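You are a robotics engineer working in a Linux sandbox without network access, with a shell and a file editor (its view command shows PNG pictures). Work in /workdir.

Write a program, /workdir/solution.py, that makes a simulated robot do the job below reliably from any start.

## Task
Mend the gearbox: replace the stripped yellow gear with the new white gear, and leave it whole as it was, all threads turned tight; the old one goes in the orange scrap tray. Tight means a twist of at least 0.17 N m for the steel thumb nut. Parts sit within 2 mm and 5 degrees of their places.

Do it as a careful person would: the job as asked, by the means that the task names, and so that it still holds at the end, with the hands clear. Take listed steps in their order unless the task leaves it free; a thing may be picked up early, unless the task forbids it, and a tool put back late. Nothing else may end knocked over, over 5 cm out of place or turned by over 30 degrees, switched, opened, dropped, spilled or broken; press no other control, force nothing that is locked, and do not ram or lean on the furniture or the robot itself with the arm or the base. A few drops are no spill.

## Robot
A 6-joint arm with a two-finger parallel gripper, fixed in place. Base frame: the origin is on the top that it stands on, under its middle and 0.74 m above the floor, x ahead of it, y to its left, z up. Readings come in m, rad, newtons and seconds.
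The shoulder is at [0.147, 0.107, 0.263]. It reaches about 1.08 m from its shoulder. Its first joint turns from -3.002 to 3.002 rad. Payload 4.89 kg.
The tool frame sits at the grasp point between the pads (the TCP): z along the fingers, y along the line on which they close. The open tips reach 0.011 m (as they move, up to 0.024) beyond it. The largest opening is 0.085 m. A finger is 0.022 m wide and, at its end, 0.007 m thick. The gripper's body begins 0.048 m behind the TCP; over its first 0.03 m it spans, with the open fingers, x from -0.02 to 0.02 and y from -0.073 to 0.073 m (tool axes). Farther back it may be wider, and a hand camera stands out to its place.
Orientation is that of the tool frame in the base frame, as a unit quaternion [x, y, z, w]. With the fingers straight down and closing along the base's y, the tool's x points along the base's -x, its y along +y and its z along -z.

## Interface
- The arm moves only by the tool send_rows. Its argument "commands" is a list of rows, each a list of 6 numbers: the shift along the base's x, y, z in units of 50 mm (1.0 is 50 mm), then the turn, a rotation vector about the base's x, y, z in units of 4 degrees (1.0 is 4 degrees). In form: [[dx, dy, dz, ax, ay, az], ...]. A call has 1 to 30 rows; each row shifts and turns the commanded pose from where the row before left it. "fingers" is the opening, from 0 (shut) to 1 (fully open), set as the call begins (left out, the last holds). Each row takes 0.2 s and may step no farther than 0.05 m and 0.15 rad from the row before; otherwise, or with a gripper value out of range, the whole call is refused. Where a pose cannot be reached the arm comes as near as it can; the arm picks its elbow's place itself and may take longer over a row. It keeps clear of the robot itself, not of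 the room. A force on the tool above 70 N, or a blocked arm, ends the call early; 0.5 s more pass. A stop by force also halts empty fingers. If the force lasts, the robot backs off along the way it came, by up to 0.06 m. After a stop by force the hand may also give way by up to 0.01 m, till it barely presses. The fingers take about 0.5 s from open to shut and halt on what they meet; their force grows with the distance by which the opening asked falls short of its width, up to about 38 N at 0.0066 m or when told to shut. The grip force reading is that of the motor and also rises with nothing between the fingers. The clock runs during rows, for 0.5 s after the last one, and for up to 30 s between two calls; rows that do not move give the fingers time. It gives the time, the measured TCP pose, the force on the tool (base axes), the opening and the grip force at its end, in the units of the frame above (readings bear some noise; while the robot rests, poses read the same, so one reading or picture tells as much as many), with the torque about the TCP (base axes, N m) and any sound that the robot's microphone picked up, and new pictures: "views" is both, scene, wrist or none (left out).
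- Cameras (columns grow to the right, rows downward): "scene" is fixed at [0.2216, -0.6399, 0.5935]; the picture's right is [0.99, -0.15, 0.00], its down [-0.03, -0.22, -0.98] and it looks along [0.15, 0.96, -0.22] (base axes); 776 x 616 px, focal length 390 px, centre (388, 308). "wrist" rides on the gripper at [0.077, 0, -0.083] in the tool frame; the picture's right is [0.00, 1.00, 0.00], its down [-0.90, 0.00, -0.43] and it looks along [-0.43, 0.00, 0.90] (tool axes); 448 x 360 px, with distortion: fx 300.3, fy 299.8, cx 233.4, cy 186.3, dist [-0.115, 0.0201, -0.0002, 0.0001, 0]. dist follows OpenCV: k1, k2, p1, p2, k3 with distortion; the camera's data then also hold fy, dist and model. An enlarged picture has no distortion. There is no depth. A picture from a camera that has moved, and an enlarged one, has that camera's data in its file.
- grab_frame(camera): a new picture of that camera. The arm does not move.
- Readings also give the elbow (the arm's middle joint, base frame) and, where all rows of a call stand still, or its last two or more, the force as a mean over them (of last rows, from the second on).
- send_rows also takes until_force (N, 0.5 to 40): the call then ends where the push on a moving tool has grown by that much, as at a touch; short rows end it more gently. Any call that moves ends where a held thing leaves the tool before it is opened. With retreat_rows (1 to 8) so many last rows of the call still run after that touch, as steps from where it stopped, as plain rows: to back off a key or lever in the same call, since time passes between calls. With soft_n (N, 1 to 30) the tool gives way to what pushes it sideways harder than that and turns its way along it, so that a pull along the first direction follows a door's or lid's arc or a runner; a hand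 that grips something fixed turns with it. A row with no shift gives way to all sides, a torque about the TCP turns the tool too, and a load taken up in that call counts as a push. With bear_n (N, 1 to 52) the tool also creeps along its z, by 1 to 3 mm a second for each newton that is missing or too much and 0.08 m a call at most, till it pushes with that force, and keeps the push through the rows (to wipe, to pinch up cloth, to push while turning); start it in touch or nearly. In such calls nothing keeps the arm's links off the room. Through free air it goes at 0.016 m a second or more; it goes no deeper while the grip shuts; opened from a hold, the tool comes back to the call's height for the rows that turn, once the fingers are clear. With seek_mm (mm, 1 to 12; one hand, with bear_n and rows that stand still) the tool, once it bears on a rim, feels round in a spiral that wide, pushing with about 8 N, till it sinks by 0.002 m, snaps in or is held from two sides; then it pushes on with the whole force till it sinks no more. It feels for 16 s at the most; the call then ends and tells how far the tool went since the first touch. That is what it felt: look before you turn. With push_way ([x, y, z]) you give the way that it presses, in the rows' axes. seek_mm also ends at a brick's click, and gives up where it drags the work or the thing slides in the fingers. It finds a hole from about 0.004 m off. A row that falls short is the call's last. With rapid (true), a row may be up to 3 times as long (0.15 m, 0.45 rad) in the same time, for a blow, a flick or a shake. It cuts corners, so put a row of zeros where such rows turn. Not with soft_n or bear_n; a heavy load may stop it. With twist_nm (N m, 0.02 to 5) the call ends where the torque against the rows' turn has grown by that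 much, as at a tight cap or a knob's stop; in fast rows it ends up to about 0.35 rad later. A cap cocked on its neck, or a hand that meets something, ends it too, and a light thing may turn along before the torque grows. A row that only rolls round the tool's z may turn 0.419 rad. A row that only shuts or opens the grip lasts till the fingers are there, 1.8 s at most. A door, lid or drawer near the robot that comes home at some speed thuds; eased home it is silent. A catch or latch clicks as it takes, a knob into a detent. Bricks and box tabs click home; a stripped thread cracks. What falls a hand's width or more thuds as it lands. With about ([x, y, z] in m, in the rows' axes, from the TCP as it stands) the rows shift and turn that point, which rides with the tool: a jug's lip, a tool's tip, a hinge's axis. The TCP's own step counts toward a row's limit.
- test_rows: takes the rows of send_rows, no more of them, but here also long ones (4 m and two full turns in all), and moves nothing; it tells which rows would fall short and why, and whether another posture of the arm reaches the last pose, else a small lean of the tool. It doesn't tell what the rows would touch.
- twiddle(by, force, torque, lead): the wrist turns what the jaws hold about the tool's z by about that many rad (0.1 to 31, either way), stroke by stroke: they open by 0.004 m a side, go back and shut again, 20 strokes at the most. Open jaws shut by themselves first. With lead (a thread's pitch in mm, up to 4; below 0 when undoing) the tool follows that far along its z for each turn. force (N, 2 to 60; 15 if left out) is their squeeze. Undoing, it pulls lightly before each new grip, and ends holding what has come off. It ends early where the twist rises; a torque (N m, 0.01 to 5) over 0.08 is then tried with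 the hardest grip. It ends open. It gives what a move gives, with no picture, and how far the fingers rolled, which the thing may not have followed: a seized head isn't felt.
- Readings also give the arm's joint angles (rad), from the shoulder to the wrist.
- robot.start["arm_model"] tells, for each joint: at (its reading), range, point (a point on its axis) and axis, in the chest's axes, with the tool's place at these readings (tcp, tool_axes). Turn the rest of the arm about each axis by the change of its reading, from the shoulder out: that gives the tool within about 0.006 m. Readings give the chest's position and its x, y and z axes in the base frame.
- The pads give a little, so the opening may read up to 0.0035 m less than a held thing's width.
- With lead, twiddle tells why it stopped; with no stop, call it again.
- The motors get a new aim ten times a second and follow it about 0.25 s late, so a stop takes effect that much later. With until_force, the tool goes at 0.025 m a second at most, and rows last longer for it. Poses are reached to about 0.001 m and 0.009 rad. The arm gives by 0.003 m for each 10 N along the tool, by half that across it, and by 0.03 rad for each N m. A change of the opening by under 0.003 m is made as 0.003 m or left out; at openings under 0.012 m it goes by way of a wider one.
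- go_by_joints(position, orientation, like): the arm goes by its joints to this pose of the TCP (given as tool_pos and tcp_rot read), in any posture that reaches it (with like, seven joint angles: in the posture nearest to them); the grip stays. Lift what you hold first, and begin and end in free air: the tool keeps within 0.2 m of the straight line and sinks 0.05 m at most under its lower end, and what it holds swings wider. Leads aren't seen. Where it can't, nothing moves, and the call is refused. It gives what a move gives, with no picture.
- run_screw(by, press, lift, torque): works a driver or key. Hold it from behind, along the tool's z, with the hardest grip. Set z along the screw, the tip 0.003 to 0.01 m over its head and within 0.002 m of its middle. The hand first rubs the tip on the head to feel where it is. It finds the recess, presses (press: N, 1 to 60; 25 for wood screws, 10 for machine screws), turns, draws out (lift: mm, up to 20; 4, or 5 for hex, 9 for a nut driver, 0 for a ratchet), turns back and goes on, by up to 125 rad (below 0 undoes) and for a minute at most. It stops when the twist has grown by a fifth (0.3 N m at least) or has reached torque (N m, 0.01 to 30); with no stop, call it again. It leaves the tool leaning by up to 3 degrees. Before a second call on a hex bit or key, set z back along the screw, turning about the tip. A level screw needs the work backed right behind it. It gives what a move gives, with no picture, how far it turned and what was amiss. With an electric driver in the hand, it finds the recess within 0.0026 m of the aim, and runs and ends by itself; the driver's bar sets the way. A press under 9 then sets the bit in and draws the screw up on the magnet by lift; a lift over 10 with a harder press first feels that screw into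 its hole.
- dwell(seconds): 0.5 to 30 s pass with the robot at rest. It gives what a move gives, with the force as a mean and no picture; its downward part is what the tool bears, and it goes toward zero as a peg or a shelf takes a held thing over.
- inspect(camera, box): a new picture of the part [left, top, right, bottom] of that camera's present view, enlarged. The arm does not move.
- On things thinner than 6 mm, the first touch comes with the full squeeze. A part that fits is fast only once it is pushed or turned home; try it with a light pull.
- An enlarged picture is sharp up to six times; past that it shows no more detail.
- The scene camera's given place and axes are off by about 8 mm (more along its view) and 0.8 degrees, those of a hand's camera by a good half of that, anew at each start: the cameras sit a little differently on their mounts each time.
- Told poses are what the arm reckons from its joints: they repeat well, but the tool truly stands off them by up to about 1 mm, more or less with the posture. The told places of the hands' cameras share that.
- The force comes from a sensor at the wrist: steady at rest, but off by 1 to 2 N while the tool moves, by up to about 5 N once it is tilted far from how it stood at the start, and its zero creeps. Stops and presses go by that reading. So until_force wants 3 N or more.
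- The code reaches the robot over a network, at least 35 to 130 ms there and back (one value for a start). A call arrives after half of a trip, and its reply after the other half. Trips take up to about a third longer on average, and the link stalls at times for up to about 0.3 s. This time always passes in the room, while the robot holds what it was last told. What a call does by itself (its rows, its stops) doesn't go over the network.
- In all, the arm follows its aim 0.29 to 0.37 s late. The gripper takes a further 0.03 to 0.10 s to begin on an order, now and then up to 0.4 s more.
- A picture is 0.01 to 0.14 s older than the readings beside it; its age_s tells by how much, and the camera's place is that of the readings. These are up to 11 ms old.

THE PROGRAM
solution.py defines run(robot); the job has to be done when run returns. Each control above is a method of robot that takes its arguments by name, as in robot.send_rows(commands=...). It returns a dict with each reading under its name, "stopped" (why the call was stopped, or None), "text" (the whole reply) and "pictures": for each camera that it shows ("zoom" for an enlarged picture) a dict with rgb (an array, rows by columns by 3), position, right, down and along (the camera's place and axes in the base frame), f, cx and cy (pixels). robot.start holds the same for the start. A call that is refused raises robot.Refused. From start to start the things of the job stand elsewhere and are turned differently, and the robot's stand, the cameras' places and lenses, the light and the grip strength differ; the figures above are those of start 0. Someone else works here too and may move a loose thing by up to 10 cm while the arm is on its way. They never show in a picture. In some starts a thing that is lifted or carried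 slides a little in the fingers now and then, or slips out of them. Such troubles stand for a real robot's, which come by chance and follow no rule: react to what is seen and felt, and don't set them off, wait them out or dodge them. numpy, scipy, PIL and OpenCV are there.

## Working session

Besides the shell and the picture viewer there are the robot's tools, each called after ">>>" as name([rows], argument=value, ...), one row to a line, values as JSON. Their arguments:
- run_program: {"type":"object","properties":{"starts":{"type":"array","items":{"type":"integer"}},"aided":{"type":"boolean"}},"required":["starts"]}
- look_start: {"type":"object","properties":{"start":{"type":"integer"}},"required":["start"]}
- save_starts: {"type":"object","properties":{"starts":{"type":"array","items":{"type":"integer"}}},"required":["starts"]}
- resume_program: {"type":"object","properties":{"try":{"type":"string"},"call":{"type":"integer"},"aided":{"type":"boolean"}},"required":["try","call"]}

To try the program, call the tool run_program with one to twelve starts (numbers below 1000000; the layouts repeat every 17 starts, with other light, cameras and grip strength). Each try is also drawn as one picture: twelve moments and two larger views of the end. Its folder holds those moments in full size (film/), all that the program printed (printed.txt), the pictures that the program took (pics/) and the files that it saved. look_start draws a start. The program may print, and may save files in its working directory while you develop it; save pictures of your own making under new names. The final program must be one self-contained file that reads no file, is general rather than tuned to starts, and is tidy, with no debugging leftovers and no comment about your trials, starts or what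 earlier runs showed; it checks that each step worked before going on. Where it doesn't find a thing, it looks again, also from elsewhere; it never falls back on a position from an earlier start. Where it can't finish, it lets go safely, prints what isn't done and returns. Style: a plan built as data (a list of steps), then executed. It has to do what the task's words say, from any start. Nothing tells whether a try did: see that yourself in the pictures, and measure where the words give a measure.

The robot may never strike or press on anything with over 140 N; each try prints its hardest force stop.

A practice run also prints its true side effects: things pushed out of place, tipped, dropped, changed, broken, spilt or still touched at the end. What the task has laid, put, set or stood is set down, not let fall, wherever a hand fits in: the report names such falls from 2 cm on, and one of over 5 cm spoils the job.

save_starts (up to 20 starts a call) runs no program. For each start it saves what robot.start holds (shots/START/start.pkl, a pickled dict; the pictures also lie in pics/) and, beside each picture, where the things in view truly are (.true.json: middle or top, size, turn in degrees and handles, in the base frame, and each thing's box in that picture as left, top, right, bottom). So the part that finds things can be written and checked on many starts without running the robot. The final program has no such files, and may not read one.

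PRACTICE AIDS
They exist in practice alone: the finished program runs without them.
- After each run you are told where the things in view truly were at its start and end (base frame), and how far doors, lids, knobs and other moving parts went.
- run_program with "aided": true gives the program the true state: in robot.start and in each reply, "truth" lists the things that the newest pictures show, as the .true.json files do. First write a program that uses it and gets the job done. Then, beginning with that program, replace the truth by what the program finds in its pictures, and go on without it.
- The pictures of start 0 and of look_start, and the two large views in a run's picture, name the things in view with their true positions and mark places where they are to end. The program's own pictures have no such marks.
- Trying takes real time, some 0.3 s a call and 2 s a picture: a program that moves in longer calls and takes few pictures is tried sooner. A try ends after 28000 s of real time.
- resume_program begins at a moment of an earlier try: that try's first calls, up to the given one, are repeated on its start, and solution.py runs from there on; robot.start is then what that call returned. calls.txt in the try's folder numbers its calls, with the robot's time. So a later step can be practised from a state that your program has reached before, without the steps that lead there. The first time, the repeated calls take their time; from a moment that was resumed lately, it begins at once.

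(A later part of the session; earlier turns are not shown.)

```bash
cd /workdir && wc -l src/*.py && cat src/p0_head.py src/p1_shapes.py
```

```text
   70 src/p0_head.py
  135 src/p1_shapes.py
  378 src/p2_vision.py
  212 src/p3_arm.py
  637 src/p4_job.py
 1432 total
"""Mend the gearbox: strip it down, swap the yellow gear for the white one, build it up again.

Lengths are in millimetres and angles in radians; a pose is a 4 x 4 matrix in the base frame.
"""
from collections import namedtuple
from contextlib import suppress
from copy import copy
from dataclasses import dataclass
from itertools import product
from operator import itemgetter

import cv2
import numpy as np
from scipy.optimize import least_squares
from scipy.spatial.transform import Rotation

UP = np.array([0.0, 0.0, 1.0])


# ---------------------------------------------------------------- poses

def pose(place=(0, 0, 0), turn=(0, 0, 0)):
    """The pose with this origin and this rotation vector."""
    matrix = np.eye(4)
    matrix[:3, :3] = Rotation.from_rotvec(turn).as_matrix()
    matrix[:3, 3] = place
    return matrix


def level(x=0.0, y=0.0, z=0.0, yaw=0.0):
    return pose((x, y, z), (0, 0, yaw))


def inverse(matrix):
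    return np.linalg.inv(matrix)


def mapped(matrix, points):
    return np.asarray(points, float) @ matrix[:3, :3].T + matrix[:3, 3]


def yaw_of(matrix):
    return np.arctan2(matrix[1, 0], matrix[0, 0])


def tilt_of(matrix):
    return np.arccos(np.clip(matrix[2, 2], -1, 1))


def wrapped(angle, period=2 * np.pi):
    return (angle + period / 2) % period - period / 2


def unit(vector):
    return vector / np.linalg.norm(vector)


def apart(one, other):
    """The level distance between the origins of two poses."""
    return np.linalg.norm(one[:2, 3] - other[:2, 3])


def lifted(matrix, rise):
    return level(z=rise) @ matrix


def turn_between(start, end):
    """The rotation vector, in the base's axes, that turns one pose into the other."""
    return Rotation.from_matrix(end[:3, :3] @ start[:3, :3].T).as_rotvec()


# ---------------------------------------------------------------- what things look like

# edges: rows of x, y, z and the heading of the edge's normal; period: the turn after which it looks the same
Shape = namedtuple('Shape', 'edges solids period')
UNDERSIDE = 5.0         # edges lower than this are on faces that look down
# an upright box, or the cylinder inside it
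Solid = namedtuple('Solid', 'middle half round')


def block(x, y, low, high, half_x, half_y):
    return Solid(np.array([x, y, (low + high) / 2]), np.array([half_x, half_y, (high - low) / 2]), False)


def drum(x, low, high, radius):
    return block(x, 0, low, high, radius, radius)._replace(round=True)


def polar(radius, angle, z, heading, x=0.0, y=0.0):
    return np.column_stack(np.broadcast_arrays(x + radius * np.cos(angle), y + radius * np.sin(angle), z, heading))


def ring(z, radius, x=0.0, y=0.0, points=None):
    angle = np.linspace(0, 2 * np.pi, points or int(12 + 5 * radius), endpoint=False)
    return polar(radius, angle, z, angle, x, y)


def oblong(z, half_x, half_y, gap=3.0, corner=3.0):
    along, across = (np.linspace(corner - half, half - corner, int(2 * half / gap)) for half in (half_x, half_y))
    sides = [(along, side * half_y, z, np.pi / 2) for side in (-1, 1)]
    sides += [(side * half_x, across, z, 0.0) for side in (-1, 1)]
    return np.vstack([np.column_stack(np.broadcast_arrays(*side)) for side in sides])


def teeth(z, count, tip, flanks):
    """Teeth round a wheel; each flank point is given by its radius, half the tooth's width there and its slant."""
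    angle = (np.arange(count) + 0.375) * 2 * np.pi / count
    rows = [polar(tip, angle, z, angle)]
    for radius, half, slant in flanks:
        rows += [polar(radius, angle + side * half / radius, z, angle + side * slant) for side in (-1, 1)]
    return np.vstack(rows)


def radius_of(shape):
    return np.linalg.norm(shape.edges[:, :2], axis=1).max()


def joined(pieces):
    """One shape, to be seen from above, out of pairs of an unturned pose and a shape."""
    edges = [shape.edges[shape.edges[:, 2] > UNDERSIDE] + np.append(place[:3, 3], 0) for place, shape in pieces]
    solids = [solid._replace(middle=solid.middle + place[:3, 3]) for place, shape in pieces for solid in shape.solids]
    return Shape(np.vstack(edges), solids, 2 * np.pi)


@dataclass(eq=False)
class Part:
    name: str
    shape: Shape            # with all its fine edges, and its origin in the middle of its underside
    rough: Shape            # with the edges that show from afar
    tint: str
    width: float            # between the pads
    rim: float              # the top of the side that is gripped
    waist: float            # the middle of that side
    seat: np.ndarray        # its pose in the housing
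    entry: float            # the top of the shaft or stud that it is slid on to
    sure: float             # the score from which it counts as seen
    threaded: bool = False

    def middle(self, place):
        return mapped(place, self.waist * UP)


def gear(name, tint, count, hub, x, z, entry, top=None):
    pitch = count / 2
    rings = [ring(0, 3.3, points=40)] + (top or [ring(18, 3.3, points=40)])
    wheel = [teeth(face, count, pitch + 1, [(pitch - 0.5, 0.92, 1.23), (pitch + 0.3, 0.65, 1.23)]) for face in (0, 8)]
    solids = [drum(0, 0, 8, pitch - 0.5)] + [drum(0, 0, height, radius) for height, radius in hub]
    return Part(name, Shape(np.vstack(wheel + rings), solids, 2 * np.pi / count),
                Shape(np.vstack([ring(0, pitch), ring(8, pitch), *rings]), solids, 0),
                tint, count - 1, 8, 4, level(x, 0, z), entry, 0.5)


def thumb_nut(name, x):
    rings = [ring(14, 3.35, points=50), ring(0, 3.6, points=25), ring(0, 6.7, points=25)]
    knurl = [teeth(face, 28, 12.35, [(12.0, 0.6, 0.9)]) for face in (4, 14)]
    solids = [drum(0, 4, 14, 12), drum(0, 0, 14, 6.7)]
    return Part(name, Shape(np.vstack(knurl + rings), solids, 2 * np.pi / 28),
                Shape(np.vstack([ring(4, 12), ring(14, 12), *rings]), solids, 0),
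                'grey', 23.6, 14, 9, level(x, 0, 86), 97, 0.68, True)


def output_disc():
    plain = Shape(np.vstack([ring(face, radius) for face in (0, 9) for radius in (16.8, 5.1)]), [drum(0, 0, 9, 17)], 0)
    holes = [ring(face, 1.0, x, y, 8) for face in (0, 9) for x, y, _, _ in ring(face, 12, points=8)]
    return Part('red disc', Shape(np.vstack([plain.edges, *holes]), plain.solids, np.pi / 4), plain,
                'red', 34, 9, 4.5, level(19, 0, 87), 95, 0.68)


def gear_cover():
    holes = [ring(face, radius, x) for face in (0, 8) for x, radius in ((-60, 3.45), (-11, 3.45), (19, 7.3), (60, 3.45))]
    sides = [oblong(face, 74, 15, 2, 1) for face in (0, 8)]
    shape = Shape(np.vstack(sides + holes), [block(0, 0, 0, 8, 74, 15)], 2 * np.pi)
    return Part('blue cover', shape, shape, 'blue', 30, 8, 4, level(0, 0, 78), 97, 0.65)


def bare_housing():
    screws = [ring(16.3, 2.0, x, y, 30) for x in (-86, 86) for y in (-31, 31)]
    screws += [ring(39.6, 2.35, -41, y, 30) for y in (-12, 12)]
    pins = [(-60, 97, 2.0), (-11, 85, 1.5), (19, 90, 1.5), (60, 97, 2.0)]
    edges = [oblong(14.7, 95.7, 41.7, 4), oblong(38.7, 75.5, 30.4, 4), *screws]
    edges += [ring(top, radius, x, points=24) for x, top, radius in pins]
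    solids = [block(0, 0, 8, 14.7, 95.7, 41.7), block(0, 0, 8, 38.7, 75.5, 30.4), drum(-41, 39, 49, 7)]
    solids += [drum(x, 39, top, 3) for x, top, _ in pins] + [drum(x, 39, 78, 6.5) for x in (-60, 60)]
    return Shape(np.vstack(edges), solids, 2 * np.pi)


YELLOW = gear('yellow gear', 'yellow', 48, [(18, 7.5)], -11, 41, 85)
WHITE = gear('white gear', 'grey', 48, [(18, 7.5)], -11, 41, 85)
BLACK = gear('black gear', 'grey', 46, [(18, 8.5)], 19, 50, 90)
ALUMINIUM = gear('aluminium gear', 'grey', 44, [(18, 10.5)], -11, 59, 85)
STEEL = gear('steel gear', 'grey', 40, [(18.5, 7), (27, 4.5)], 19, 68, 90, [ring(18.5, 6.9), ring(27, 3.55)])
COVER = gear_cover()
FIRST_NUT, SECOND_NUT = thumb_nut('first thumb nut', -60), thumb_nut('second thumb nut', 60)
DISC = output_disc()
STACK = [BLACK, ALUMINIUM, STEEL, COVER, FIRST_NUT, SECOND_NUT, DISC]     # above the stripped gear, from below

HOUSING = bare_housing()
GEARBOX = joined([(level(), HOUSING)] + [(part.seat, part.rough) for part in (COVER, FIRST_NUT, SECOND_NUT, DISC)]
                 + [(part.seat, Shape(np.zeros((0, 4)), part.shape.solids, 0))
                    for part in (YELLOW, BLACK, ALUMINIUM, STEEL)])
TRAY = Shape(np.vstack([oblong(34, 55, 50, 3, 12), oblong(34, 52, 47, 3, 12)]),
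             [block(x, 0, 8, 34, 1.5, 50) for x in (-53.5, 53.5)] + [block(0, y, 8, 34, 55, 1.5) for y in (-48.5, 48.5)],
             np.pi)
BOARD_TOP, TRAY_FLOOR = 8.0, 12.0
```

```bash
cd /workdir && cat src/p2_vision.py
```

```text
# ---------------------------------------------------------------- seeing

first = itemgetter(0)
COARSE_PIXEL = 1.0


def edge_flow(image):
    """Each pixel's edge direction as the cosine and sine of twice its angle, fading out where there is no edge."""
    smooth = cv2.GaussianBlur(image, (0, 0), 0.8)
    right, down = (cv2.Sobel(smooth, cv2.CV_32F, *order, scale=0.125) for order in ((1, 0), (0, 1)))
    power = (right ** 2 + down ** 2).sum(2, keepdims=True)
    flow = np.dstack([(right ** 2 - down ** 2).sum(2), 2 * (right * down).sum(2)])
    return flow / (power + np.float32(4 + 6 * np.percentile(power, 30)))


def doubled(normals):
    return np.column_stack([normals[:, 0] ** 2 - normals[:, 1] ** 2, 2 * normals.prod(1)])


def sample(image, pixels):
    pixels = pixels.astype(np.float32)
    return cv2.remap(image, pixels[..., 0], pixels[..., 1], cv2.INTER_CUBIC, borderMode=cv2.BORDER_REPLICATE)


def hidden(points, eye, bodies):
    """Which points the eye can't see for the bodies, given as pairs of a pose and its solids."""
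    covered = np.zeros(len(points), bool)
    for place, solids in bodies:
        start = mapped(inverse(place), points)
        way = mapped(inverse(place), eye) - start + 1e-6
        way /= np.linalg.norm(way, axis=1, keepdims=True)
        for solid in solids:
            offset = start - solid.middle
            faces = np.stack([(side * solid.half - offset) / way for side in (-1, 1)])
            enter, leave = np.maximum(faces.min(0).max(1), 0), faces.max(0).min(1)
            if solid.round:
                slope = (way[:, :2] ** 2).sum(1)
                nearest = -(offset[:, :2] * way[:, :2]).sum(1) / slope
                outside = ((offset[:, :2] ** 2).sum(1) - solid.half[0] ** 2) / slope
                span = np.sqrt(np.maximum(nearest ** 2 - outside, 0))
                enter, leave = np.maximum(enter, nearest - span), np.minimum(leave, nearest + span)
            covered |= leave - enter > 0.5
    return covered


class View:
    """A picture with its camera. The mount is the camera's true pose within the told one."""

    def __init__(self, picture, mount, bodies=()):
        axes = np.array([picture['right'], picture['down'], picture['along']]).T
        self.told = pose(1000 * np.array(picture['position']), Rotation.from_matrix(axes).as_rotvec())
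        self.mount = mount
        self.bodies = list(bodies)
        self.rgb = np.asarray(picture['rgb'])
        self.size = np.array(self.rgb.shape[1::-1])
        self.focal = np.array([picture['f'], picture.get('fy', picture['f'])])
        self.centre = np.array([picture['cx'], picture['cy']]) - 0.5
        self.bend = np.array(picture.get('dist', np.zeros(5)), float)
        self.image = cv2.GaussianBlur(self.rgb.astype(np.float32), (0, 0), 0.6)
        self.flow = edge_flow(self.rgb.astype(np.float32))
        self.sharp = True

    def coarse(self, point):
        """A smaller copy, in which the teeth of a wheel at this point melt into a smooth side."""
        small, scale = copy(self), min(1.0, np.linalg.norm(point - self.frame[:3, 3]) / self.focal[0] / COARSE_PIXEL)
        small.image = cv2.resize(self.image, None, fx=scale, fy=scale, interpolation=cv2.INTER_AREA)
        small.flow, small.size, small.sharp = edge_flow(small.image), np.array(small.image.shape[1::-1]), False
        small.focal, small.centre = scale * self.focal, scale * (self.centre + 0.5) - 0.5
        return small

    @property
    def frame(self):
        return self.told @ self.mount

    def project(self, points):
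        local = mapped(inverse(self.frame), points)
        flat = local[..., :2] / np.maximum(local[..., 2:], 1.0)
        square = np.minimum((flat ** 2).sum(-1, keepdims=True), 2.0)
        return flat * (1 + self.bend[0] * square + self.bend[1] * square ** 2) * self.focal + self.centre

    def on_level(self, pixels, z):
        """The points of height z that these pixels show."""
        lens = np.array([[self.focal[0], 0, self.centre[0]], [0, self.focal[1], self.centre[1]], [0, 0, 1]])
        flat = cv2.undistortPoints(np.array(pixels, float).reshape(-1, 1, 2), lens, self.bend)[:, 0]
        rays = np.column_stack([flat, np.ones(len(flat))]) @ self.frame[:3, :3].T
        return self.frame[:3, 3] + rays * (z - self.frame[2, 3]) / np.minimum(rays[:, 2:], -1e-3)

    def shows(self, points, bodies=()):
        pixels = self.project(points)
        inside = ((pixels > 3) & (pixels < self.size - 4)).all(1)
        return inside & ~hidden(points, self.frame[:3, 3], self.bodies + list(bodies))

    def plan(self, place, z, cells, grain):
        """The picture as seen square on to the plane of height z in a pose, with its origin in the middle."""
        x, y = np.meshgrid(*[np.arange(-cells, cells + 1) * grain] * 2)
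        pixels = self.project(mapped(place, np.dstack([x, y, np.full_like(x, z)])))
        stride = np.linalg.norm(pixels[cells, cells] - pixels[cells, cells + 1])
        return sample(cv2.GaussianBlur(self.image, (0, 0), min(0.4 * stride, 5)), pixels)

    def facing(self, shape, place):
        """The edges of those faces of a shape that are turned to the camera."""
        heights = shape.edges[:, 2]
        return shape.edges[(mapped(inverse(place), self.frame[:3, 3])[2] > heights) == (heights > UNDERSIDE)]

    def outline(self, shape, place, bodies=()):
        """The edges of a shape that are in sight, and their normals in the picture."""
        edges = self.facing(shape, place) if self.sharp else shape.edges
        edges = edges[self.shows(mapped(place, edges[:, :3]), [(place, shape.solids), *bodies])]
        points = edges[:, :3]
        ahead = points + polar(0.1, edges[:, 3] + np.pi / 2, 0, 0)[:, :3]
        along = self.project(mapped(place, ahead)) - self.project(mapped(place, points))
        return points, along[:, ::-1] * (1, -1) / np.linalg.norm(along, axis=1, keepdims=True)

    def agreement(self, shape, place, bodies=()):
        """How well the picture's edges follow a shape: near 0 by chance, 1 at best."""
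        points, normals = self.outline(shape, place, bodies)
        if len(points) < 20:
            return 0.0
        flow = sample(self.flow, self.project(mapped(place, points))[None])[0]
        return float((flow * doubled(normals)).sum(1).mean())

    def match(self, shape, place, span, bodies=()):
        """For each edge point in sight, the picture's edge within span pixels: point, pixel, normal and weight."""
        points, normals = self.outline(shape, place, bodies)
        if not len(points):
            return points, normals, normals, np.zeros(0)
        pixels = self.project(mapped(place, points))
        steps = np.arange(-span - 1, span + 1.01, 0.5)
        line = pixels[:, None] + normals[:, None] * steps[:, None]
        profile = sum(sample(self.image, line + side * normals[:, None, ::-1] * (1, -1)) for side in (-0.7, 0, 0.7))
        slope, steps = np.linalg.norm(profile[:, 2:] - profile[:, :-2], axis=2) / 3, steps[1:-1]
        best = np.clip((slope * np.exp(-0.5 * (steps / span) ** 2)).argmax(1), 1, len(steps) - 2)
        before, peak, after = (slope[np.arange(len(points)), best + k] for k in (-1, 0, 1))
        offset = steps[best] + 0.5 * np.clip(0.5 * (before - after) / np.minimum(before - 2 * peak + after, -1e-6), -1, 1)
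        return points, pixels + normals * offset[:, None], normals, np.clip((peak - 2) / 10, 0, 1)


def misfit(view, matches, place):
    points, pixels, normals, weights = matches
    return ((view.project(mapped(place, points)) - pixels) * normals).sum(1) * weights


def search(view, shape, guess, reach, yaws, grain, count=1):
    """Slide and turn a shape in the plane of its guessed pose; the best poses with their scores, best first."""
    half = int(radius_of(shape) / grain) + 1
    spread = int(reach / grain)
    facing = view.facing(shape, guess)
    heights = np.unique(facing[:, 2])
    flows = [edge_flow(view.plan(guess, z, half + spread, grain)) for z in heights]
    scores = np.zeros((len(yaws), 2 * spread + 1, 2 * spread + 1), np.float32)
    for score, yaw in zip(scores, yaws):
        for z, flow in zip(heights, flows):
            edges = facing[facing[:, 2] == z]
            cells = np.rint(mapped(level(yaw=yaw), edges[:, :3]) / grain).astype(int) + half
            stamp = np.zeros((2 * half + 1, 2 * half + 1, 2), np.float32)
            np.add.at(stamp, (cells[:, 1], cells[:, 0]), polar(1, 2 * (edges[:, 3] + yaw), 0, 0)[:, :2])
            score += cv2.matchTemplate(flow, stamp, cv2.TM_CCORR) / len(facing)
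    best, turn, found = scores.max(0), scores.argmax(0), []
    for _ in range(count):
        row, column = np.unravel_index(best.argmax(), best.shape)
        shift = level((column - spread) * grain, (row - spread) * grain, 0, yaws[turn[row, column]])
        found.append((float(best[row, column]), guess @ shift))
        cv2.circle(best, (int(column), int(row)), int(10 / grain), -1, -1)
    return found


FLAT = (10, 10, 0, 0, 0, 1)          # how far a fit may move x, y, z and turn about each of them
FREE = (10, 10, 5, 0.3, 0.3, 1)


def fit(views, shape, place, slack=FLAT, spans=(3, 2, 1.5), bodies=()):
    """The pose near this one at which the shape lies best on the edges of all views."""
    slack = np.array(slack, float)
    free = slack > 0

    def moved(values):
        change = np.zeros(6)
        change[free] = values * slack[free]
        return place @ pose(change[:3], change[3:])

    def errors(values):
        return np.concatenate([values] + [misfit(view, each, moved(values)) for view, each in zip(views, matches)])

    values = np.zeros(free.sum())
    for span in spans:
        matches = [view.match(shape, moved(values), span, bodies) for view in views]
        values = least_squares(errors, values, loss='cauchy', f_scale=span / 3, max_nfev=10).x
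    return moved(values)


def turns(shape, grain, span=2 * np.pi):
    """Yaws within a span that cover the ways in which a shape can lie, as finely as the grain asks."""
    span = min(span, shape.period)
    count = int(span * radius_of(shape) / (1.8 * grain)) + 1
    return (np.arange(count) - count // 2) * span / count


def tints(colours):
    """For each tint, which of these colours have it."""
    red, green, blue = np.moveaxis(colours + 5.0, -1, 0)
    found = {'red': red > 1.6 * green, 'blue': (blue > 2.1 * red) & (blue > 1.25 * green)}
    found['yellow'] = (red > 1.6 * blue) & ~found['red']
    found['grey'] = ~(found['red'] | found['blue'] | found['yellow'])
    found['orange'] = (red > 1.4 * green) & (green > 1.15 * blue)
    found['green'] = (green > 1.15 * red) & (green > 1.02 * blue) & (green < 2.2 * red)
    return found


def chroma(colours):
    return colours / (colours.sum(-1, keepdims=True) + 1e-3)


def blobs(mask, least):
    """The pixels of each patch in a mask that has at least so many, largest first."""
    count, labels = cv2.connectedComponents(mask.astype(np.uint8))
    sizes = np.bincount(labels.ravel())
    order = sorted(range(1, count), key=lambda label: -sizes[label])
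    return [np.argwhere(labels == label)[:, ::-1] for label in order if sizes[label] >= least]


def long_way(sides, angle):
    """The yaw of the longer side of a rectangle as OpenCV gives it."""
    return np.radians(angle + 90 * (sides[1] > sides[0]))


def has_tint(view, part, place):
    """Whether the picture has the part's colour where the part would be."""
    points = mapped(place, ring(part.rim, 0.4 * part.width)[:, :3])
    return bool(tints(np.median(sample(view.image, view.project(points)[None])[0], axis=0))[part.tint])


def likeness(view, part, place, bodies=()):
    score = view.agreement(part.shape, place, bodies)
    return score if has_tint(view, part, place) else score / 2


def pin_down(view, part, guess, reach, slack=FLAT, bodies=()):
    """The score and exact pose of a part that lies within reach of the guess and in about its plane."""
    grain = max(0.3, radius_of(part.shape) / 100)
    yaws = turns(part.shape, grain, 0.3 if part is COVER else 1.0)
    place = search(view, part.shape, guess, reach, np.append(yaws, yaws + np.pi) if part is COVER else yaws, grain)[0][1]
    place = fit([view], part.shape, place, slack, bodies=bodies)
    return likeness(view, part, place, bodies), place


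def leanings(most, step):
    steps = np.arange(-12, 13) * step
    return [pose(turn=(x, y, 0)) for x in steps for y in steps if np.hypot(x, y) <= most]


FLIP = pose(turn=(np.pi, 0, 0))
ANYHOW = [lean @ side for lean in leanings(1.62, 0.2) for side in (np.eye(4), FLIP)]


def slide(view, shape, place, reach):
    """Slide a shape's outline across the picture; the best score and the pose there."""
    points, normals = view.outline(shape, place)
    if len(points) < 20:
        return 0.0, place
    eye, middle = view.frame[:3, 3], mapped(place, points.mean(0))
    spread = int(reach * view.focal[0] / np.linalg.norm(middle - eye))
    cells = np.rint(view.project(mapped(place, points))).astype(int)
    (left, top), (wide, high) = cells.min(0), np.ptp(cells, axis=0) + 1
    stamp = np.zeros((high, wide, 2), np.float32)
    np.add.at(stamp, (cells[:, 1] - top, cells[:, 0] - left), doubled(normals) / len(points))
    flow = cv2.copyMakeBorder(view.flow, *[spread] * 4, cv2.BORDER_CONSTANT)
    window = flow[top:top + high + 2 * spread, left:left + wide + 2 * spread]
    _, score, _, peak = cv2.minMaxLoc(cv2.matchTemplate(window, stamp, cv2.TM_CCORR))
    found = view.on_level([view.project(middle) + peak - spread], middle[2])[0]
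    return score, pose(eye, np.cross(unit(middle - eye), unit(found - eye))) @ pose(-eye) @ place


def hunt(view, part, guess, leans, depths, reach, count, bodies=()):
    """The likeliest rough poses of a part near the guess that has one of the leans and may be nearer or farther."""
    middle = part.middle(guess)
    view, sight = view.coarse(middle), unit(middle - view.frame[:3, 3])
    starts = [pose(middle + depth * sight) @ lean @ level(z=-part.waist, yaw=yaw_of(guess) + yaw)
              for lean in leans if abs(lean[:3, 2] @ sight) > 0.3
              for depth in depths for yaw in turns(part.rough, 2.5, 0.15)]
    tries = sorted((slide(view, part.rough, start, reach) for start in starts), key=first)
    return [fit([view], part.rough, place, FREE, bodies=bodies) for _, place in tries[-count:]]


def make_out(views, part, guess, bodies):
    """The score and pose of a part that lies in any way near the guess; two of the views have to agree on it."""
    coarse, tries, found = [view.coarse(part.middle(guess)) for view in views], [], []
    for view in views:
        for place in hunt(view, part, guess, ANYHOW, (-24, 0, 24), 35, 6, bodies):
            place = fit(coarse, part.rough, place, FREE, (8, 5, 3, 2), bodies)
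            tries.append((sum(each.agreement(part.rough, place, bodies) for each in coarse), place))
    for _, rough in sorted(tries, key=first)[-4:]:
        for place in (rough, rough @ FLIP @ level(z=-2 * part.waist)):
            front = max(views, key=lambda view: abs(place[:3, 2] @ unit(place[:3, 3] - view.frame[:3, 3])))
            place = fit(views, part.shape, pin_down(front, part, place, 1, bodies=bodies)[1], FREE, bodies=bodies)
            found.append((sorted(likeness(view, part, place, bodies) for view in views)[-2], place))
    score, place = max(found, key=first)
    if part in (COVER, DISC) and place[2, 2] < 0:       # their two faces are alike
        place = place @ FLIP @ level(z=-2 * part.waist)
    return score, place


def spot_parts(view, part, near, heights, taken):
    """Poses near another where the part may lie level, likeliest first, leaving out the points that are taken."""
    grain = max(1.2, radius_of(part.rough) / 35)
    tries = []
    for z in heights:
        tries += search(view, part.rough, level(*near[:2, 3], z), 230, turns(part.rough, grain), grain, 12)
    tries = [(score + 0.3 * has_tint(view, part, place), place) for score, place in tries]
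    eye, spots = view.frame[:3, 3], []
    sights = [unit(point - eye) for point in taken]
    for _, place in sorted(tries, key=first, reverse=True):
        top = mapped(place, part.rim * UP)
        if view.shows(top[None])[0] and all(np.linalg.norm(unit(top - eye) - other) > 0.025 for other in sights):
            sights.append(unit(top - eye))
            spots.append(place)
    return spots


def spot_gearbox(view):
    """The gearbox's pose if the picture shows it, found by its blue cover with the red disc on it."""
    colours = tints(view.image)
    mask = cv2.morphologyEx((colours['blue'] | colours['red']).astype(np.uint8), cv2.MORPH_CLOSE, np.ones((3, 3)))
    found = []
    for pixels in blobs(mask, 150)[:6]:
        points = view.on_level(pixels, COVER.seat[2, 3] + COVER.rim)[:, :2]
        axis = np.linalg.eigh(np.cov(points.T))[1][:, 1]
        for side in (-1, 1):
            guess = level(*points.mean(0), 0, np.arctan2(side * axis[1], side * axis[0]))
            score, place = search(view, GEARBOX, guess, 35, np.radians(np.arange(-7.5, 8, 1.5)), 1.5)[0]
            if score > 0.3 and has_tint(view, DISC, place @ DISC.seat):
                found.append((score, place))
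    return max(found, key=first)[1] if found else None


def spot_tray(view):
    """The scrap tray's pose if the picture shows the whole of it."""
    for pixels in blobs(tints(view.image)['orange'], 1500)[:2]:
        middle, sides, angle = cv2.minAreaRect(view.on_level(pixels, 33)[:, :2].astype(np.float32))
        if np.abs(np.sort(sides) - (101, 111)).max() < 7:
            return fit([view], TRAY, level(*middle, 0, long_way(sides, angle)))
    return None


def calibrate(views, guess):
    """The wrist camera's mount and the pose of the whole gearbox, from views of it from several sides."""
    marks = (DISC, FIRST_NUT, SECOND_NUT)
    points = np.array([part.seat[:3, 3] + part.rim * UP for part in marks])
    spots = []
    for view in views:
        near = search(view, GEARBOX, guess, 25, np.radians([-3, -1.5, 0, 1.5, 3]), 1.0)[0][1]
        found = [search(view, part.rough, near @ part.seat, 8, [0], 0.4)[0] for part in marks]
        pixels = view.project([mapped(place, part.rim * UP) for part, (_, place) in zip(marks, found)])
        spots.append((points, pixels, np.array([[score > 0.3] for score, _ in found])))
    slack = np.array([5, 5, 5, 0.01, 0.01, 0.01, 20, 20, 0.2, 0.1])

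    def adopt(values):
        change = values * slack
        for view in views:
            view.mount = pose(change[:3], change[3:6])
        return guess @ level(*change[6:])

    def spot_errors(values):
        place = adopt(values)
        return np.concatenate([values] + [((view.project(mapped(place, points)) - pixels) * seen).ravel()
                                          for view, (points, pixels, seen) in zip(views, spots)])

    def edge_errors(values):
        place = adopt(values)
        return np.concatenate([3 * values] + [misfit(view, each, place) for view, each in zip(views, matches)])

    values = least_squares(spot_errors, np.zeros(10), loss='soft_l1').x
    for span in (3, 2, 2, 1.5):
        matches = [view.match(GEARBOX, adopt(values), span) for view in views]
        values = least_squares(edge_errors, values, loss='cauchy', f_scale=span / 3, max_nfev=10).x
    place = adopt(values)
    return views[0].mount, place
```

```bash
cd /workdir && cat src/p3_arm.py
```

```text
# ---------------------------------------------------------------- the arm and its camera

DOWN = np.diag([-1.0, 1.0, -1.0, 1.0])      # turns an upright pose into a tool pose with the fingers down, and back
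TRAVEL = 137.0                              # at this height the tool and what it holds clear all on the board
FULL_OPENING = 85.0
WRIST_RANGE = 2.95


class Mishap(Exception):
    """Something didn't go as meant; the step can be tried afresh."""


class OutOfReach(Mishap):
    """The arm fell short of a pose."""


class Stuck(Exception):
    """The job can't go on."""


def hand_yaw(tool):
    return yaw_of(tool @ DOWN)


def azimuth(matrix):
    return np.arctan2(matrix[1, 3], matrix[0, 3])


def tip_reach(opening):
    """How far the fingertips stand out beyond the TCP: the fingers swing on 57 mm links."""
    return np.sqrt(57.15 ** 2 - (opening / 2 - 4.9) ** 2) - 33.35


def hand_points(opening):
    """Points on the outside of the hand, its camera and the wrist, in the tool frame."""
    half = opening / 2
    layers = [(11, half, tip_reach(opening)), (11, half + 8, tip_reach(opening)), (11, half + 13, 0),
              (14, half + 24, -20), (20, half + 32, -48), (20, half / 2, -48)]
    points = [(x, side * y, z) for width, y, z in layers for x in (-width, 0, width) for side in (-1, 1)]
    points += [(x, y, -60) for x in (60, 80, 100) for y in (-22, 0, 22)]
    return np.vstack([points] + [ring(z, 62, points=12)[:, :3] for z in (-110, -240)])


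def clearance(points, bodies):
    """The least distance from the points to the bodies or to anything under them."""
    least = np.inf
    for place, solids in bodies:
        local = mapped(inverse(place), points)
        for solid in solids:
            offset = local - solid.middle
            beyond = np.column_stack([np.abs(offset[:, :2]), offset[:, 2]]) - solid.half
            if solid.round:
                beyond = np.column_stack([np.linalg.norm(offset[:, :2], axis=1) - solid.half[0], beyond[:, 2]])
            least = min(least, (np.linalg.norm(np.maximum(beyond, 0), axis=1) + np.minimum(beyond.max(1), 0)).min())
    return least


class Arm:
    def __init__(self, robot):
        self.robot = robot
        self.reading = robot.start
        self.aim = self.tool        # the commanded pose
        self.held = None
        self.headroom = 0.0         # how much higher than usual the held part has to be carried
        self.backdrop = []          # what may stand behind the board
        self.mount = np.eye(4)
        self.lens = View(robot.start['pictures']['wrist'], self.mount)
        self.camera = inverse(self.tool) @ self.lens.told

    @property
    def tool(self):
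        return pose(1000 * np.array(self.reading['tool_pos']), Rotation.from_quat(self.reading['tcp_rot']).as_rotvec())

    @property
    def opening(self):
        return 1000 * self.reading['gripper_width']

    def check_hold(self):
        if self.held and self.opening < self.held.width - 5:
            part, self.held = self.held, None
            raise Mishap(f'the {part.name} slipped out of the fingers')

    def rows(self, poses):
        return [np.append((end - start)[:3, 3] / 50, np.degrees(turn_between(start, end)) / 4).tolist()
                for start, end in zip([self.aim, *poses], poses)]

    def safe(self, poses):
        """Whether the hand keeps off the backdrop on its way through the poses."""
        gaps = [clearance(mapped(each, hand_points(self.opening)), self.backdrop) for each in [self.aim, *poses]]
        return min(gaps) >= min(gaps[0], 0) - 1

    def reaches(self, target):
        above = lifted(target, max(0.0, TRAVEL - target[2, 3]))
        poses = self.route(above)[::4] + [above, target]
        return self.safe(poses) and 'would fall short' not in self.robot.test_rows(commands=self.rows(poses))

    def follow(self, poses, **options):
        """Run through the poses, one a row; true if the arm was stopped on the way."""
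        for start in range(0, len(poses), 30):
            batch = poses[start:start + 30]
            self.reading = self.robot.send_rows(commands=self.rows(batch), **options)
            self.aim = batch[-1]
            short = 'out of reach' in self.reading['text']
            if short or self.reading['stopped']:
                self.aim = self.tool
                break
        self.check_hold()
        if short:
            raise OutOfReach('the arm could not reach where it was sent')
        return bool(self.reading['stopped'])

    def wrist_angle(self, target):
        """About where the last joint would stand with the tool at the target."""
        swing = wrapped(azimuth(target) - azimuth(self.aim))
        return wrapped(self.reading['joint angles'][-1] + swing - hand_yaw(target) + hand_yaw(self.aim))

    def route(self, target, step=35.0):
        """Poses on the straight way to the target, turning the way that the wrist allows."""
        start = self.aim
        spin = self.reading['joint angles'][-1] + wrapped(azimuth(target) - azimuth(start)) - self.wrist_angle(target)
        shift, lean = target[:3, 3] - start[:3, 3], turn_between(start, level(yaw=-spin) @ target)
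        count = int(1.3 * max(np.linalg.norm(shift) / step, (abs(spin) + np.linalg.norm(lean)) / 0.14)) + 2
        paces = np.minimum(np.minimum(np.arange(count), np.arange(count)[::-1]) + 1, 1 + count / 6)
        poses = []
        for share in np.cumsum(paces) / paces.sum():
            poses.append(level(yaw=share * spin) @ pose(turn=share * lean) @ start)
            poses[-1][:3, 3] = start[:3, 3] + share * shift
        return poses + [target]

    def move(self, target, step=35.0):
        """Go to the target through free air."""
        poses = self.route(target, step)
        if not self.safe(poses):
            raise OutOfReach('the hand would touch what stands behind the board')
        if self.follow(poses):
            raise Mishap(f'the arm was stopped: {self.reading["stopped"]}')
        drift = inverse(self.aim) @ self.tool
        self.aim = self.aim @ pose(0.3 * drift[:3, 3], 0.3 * turn_between(np.eye(4), drift))

    def feel(self, target, step, force):
        """Creep to a target that is turned like the tool; true if it met this force on the way."""
        start = self.aim
        shift, turn = target[:3, 3] - start[:3, 3], turn_between(start, target)
        count = int(max(np.linalg.norm(shift) / step, np.linalg.norm(turn) / 0.05)) + 1
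        shares = np.arange(1, count + 1) / count
        poses = [pose(start[:3, 3] + share * shift, share * turn) @ pose(-start[:3, 3]) @ start for share in shares]
        return self.follow(poses + [target], until_force=force)

    def wiggle(self, radius):
        """Press down lightly and circle, so that a held part finds its way past an edge."""
        circle = ring(-1.5, radius, points=8)[:, :3].tolist()
        self.follow([level(*shift) @ self.aim for shift in [circle[0]] + 2 * circle + [(0, 0, -1.5)]], until_force=14)

    def rise(self, height=TRAVEL, step=25.0):
        if self.aim[2, 3] < height - 3:
            self.move(lifted(self.aim, height - self.aim[2, 3]), step)

    def travel(self, target):
        """Up, across and down to the target."""
        height = max(TRAVEL + (self.headroom if self.held else 0.0), target[2, 3])
        self.rise(height)
        above = lifted(target, height - target[2, 3])
        self.move(above, 25.0 if self.held else 40.0)
        if height > target[2, 3] + 0.5:
            self.move(target, 25.0)

    def swing(self, target):
        """Go by the joints to a target high above the tables; false if there is no way."""
        self.rise(target[2, 3])
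        try:
            self.reading = self.robot.go_by_joints(position=(target[:3, 3] / 1000).tolist(),
                                                   orientation=Rotation.from_matrix(target[:3, :3]).as_quat().tolist(),
                                                   like=list(self.reading['joint angles']))
        except self.robot.Refused:
            return False
        self.aim = self.tool if self.reading['stopped'] else target
        return True

    def set_fingers(self, opening):
        self.held = None
        self.follow([self.aim] * 4, fingers=min(1.0, opening / FULL_OPENING))

    def twiddle(self, **options):
        self.reading = self.robot.twiddle(**options)
        self.aim = self.tool
        return self.reading['stopped'] or ''

    def gaze(self, point, distance, yaw, lean):
        """The tool pose, at this yaw and lean, from which the camera has the point in the middle of its picture."""
        tool = level(yaw=yaw) @ pose(turn=(0, lean, 0)) @ DOWN
        tool[:3, 3] = np.asarray(point) - mapped(tool @ self.camera, distance * UP)
        return tool

    def view(self, picture):
        half = self.opening / 2
        fingers = [block(0, side * (half + 12), -60, tip_reach(self.opening), 11.5, 12.5) for side in (-1, 1)]
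        return View(picture, self.mount, [(self.tool, fingers)])

    def look(self):
        return self.view(self.robot.grab_frame(camera='wrist')['pictures']['wrist'])

    def zoom(self, point, radius):
        """An enlarged picture of all within the radius of a point."""
        lens = self.lens
        lens.told, lens.mount = self.tool @ self.camera, self.mount
        share = np.clip(2 * radius * lens.focal[1] / np.linalg.norm(point - lens.frame[:3, 3]) / lens.size[1], 1 / 6, 1)
        size = np.rint(share * lens.size)
        corner = np.clip(np.rint(lens.project(point) - size / 2), 0, lens.size - size)
        box = [int(value) for value in (*corner, *(corner + size))]
        return self.view(self.robot.inspect(camera='wrist', box=box)['pictures']['zoom'])
```

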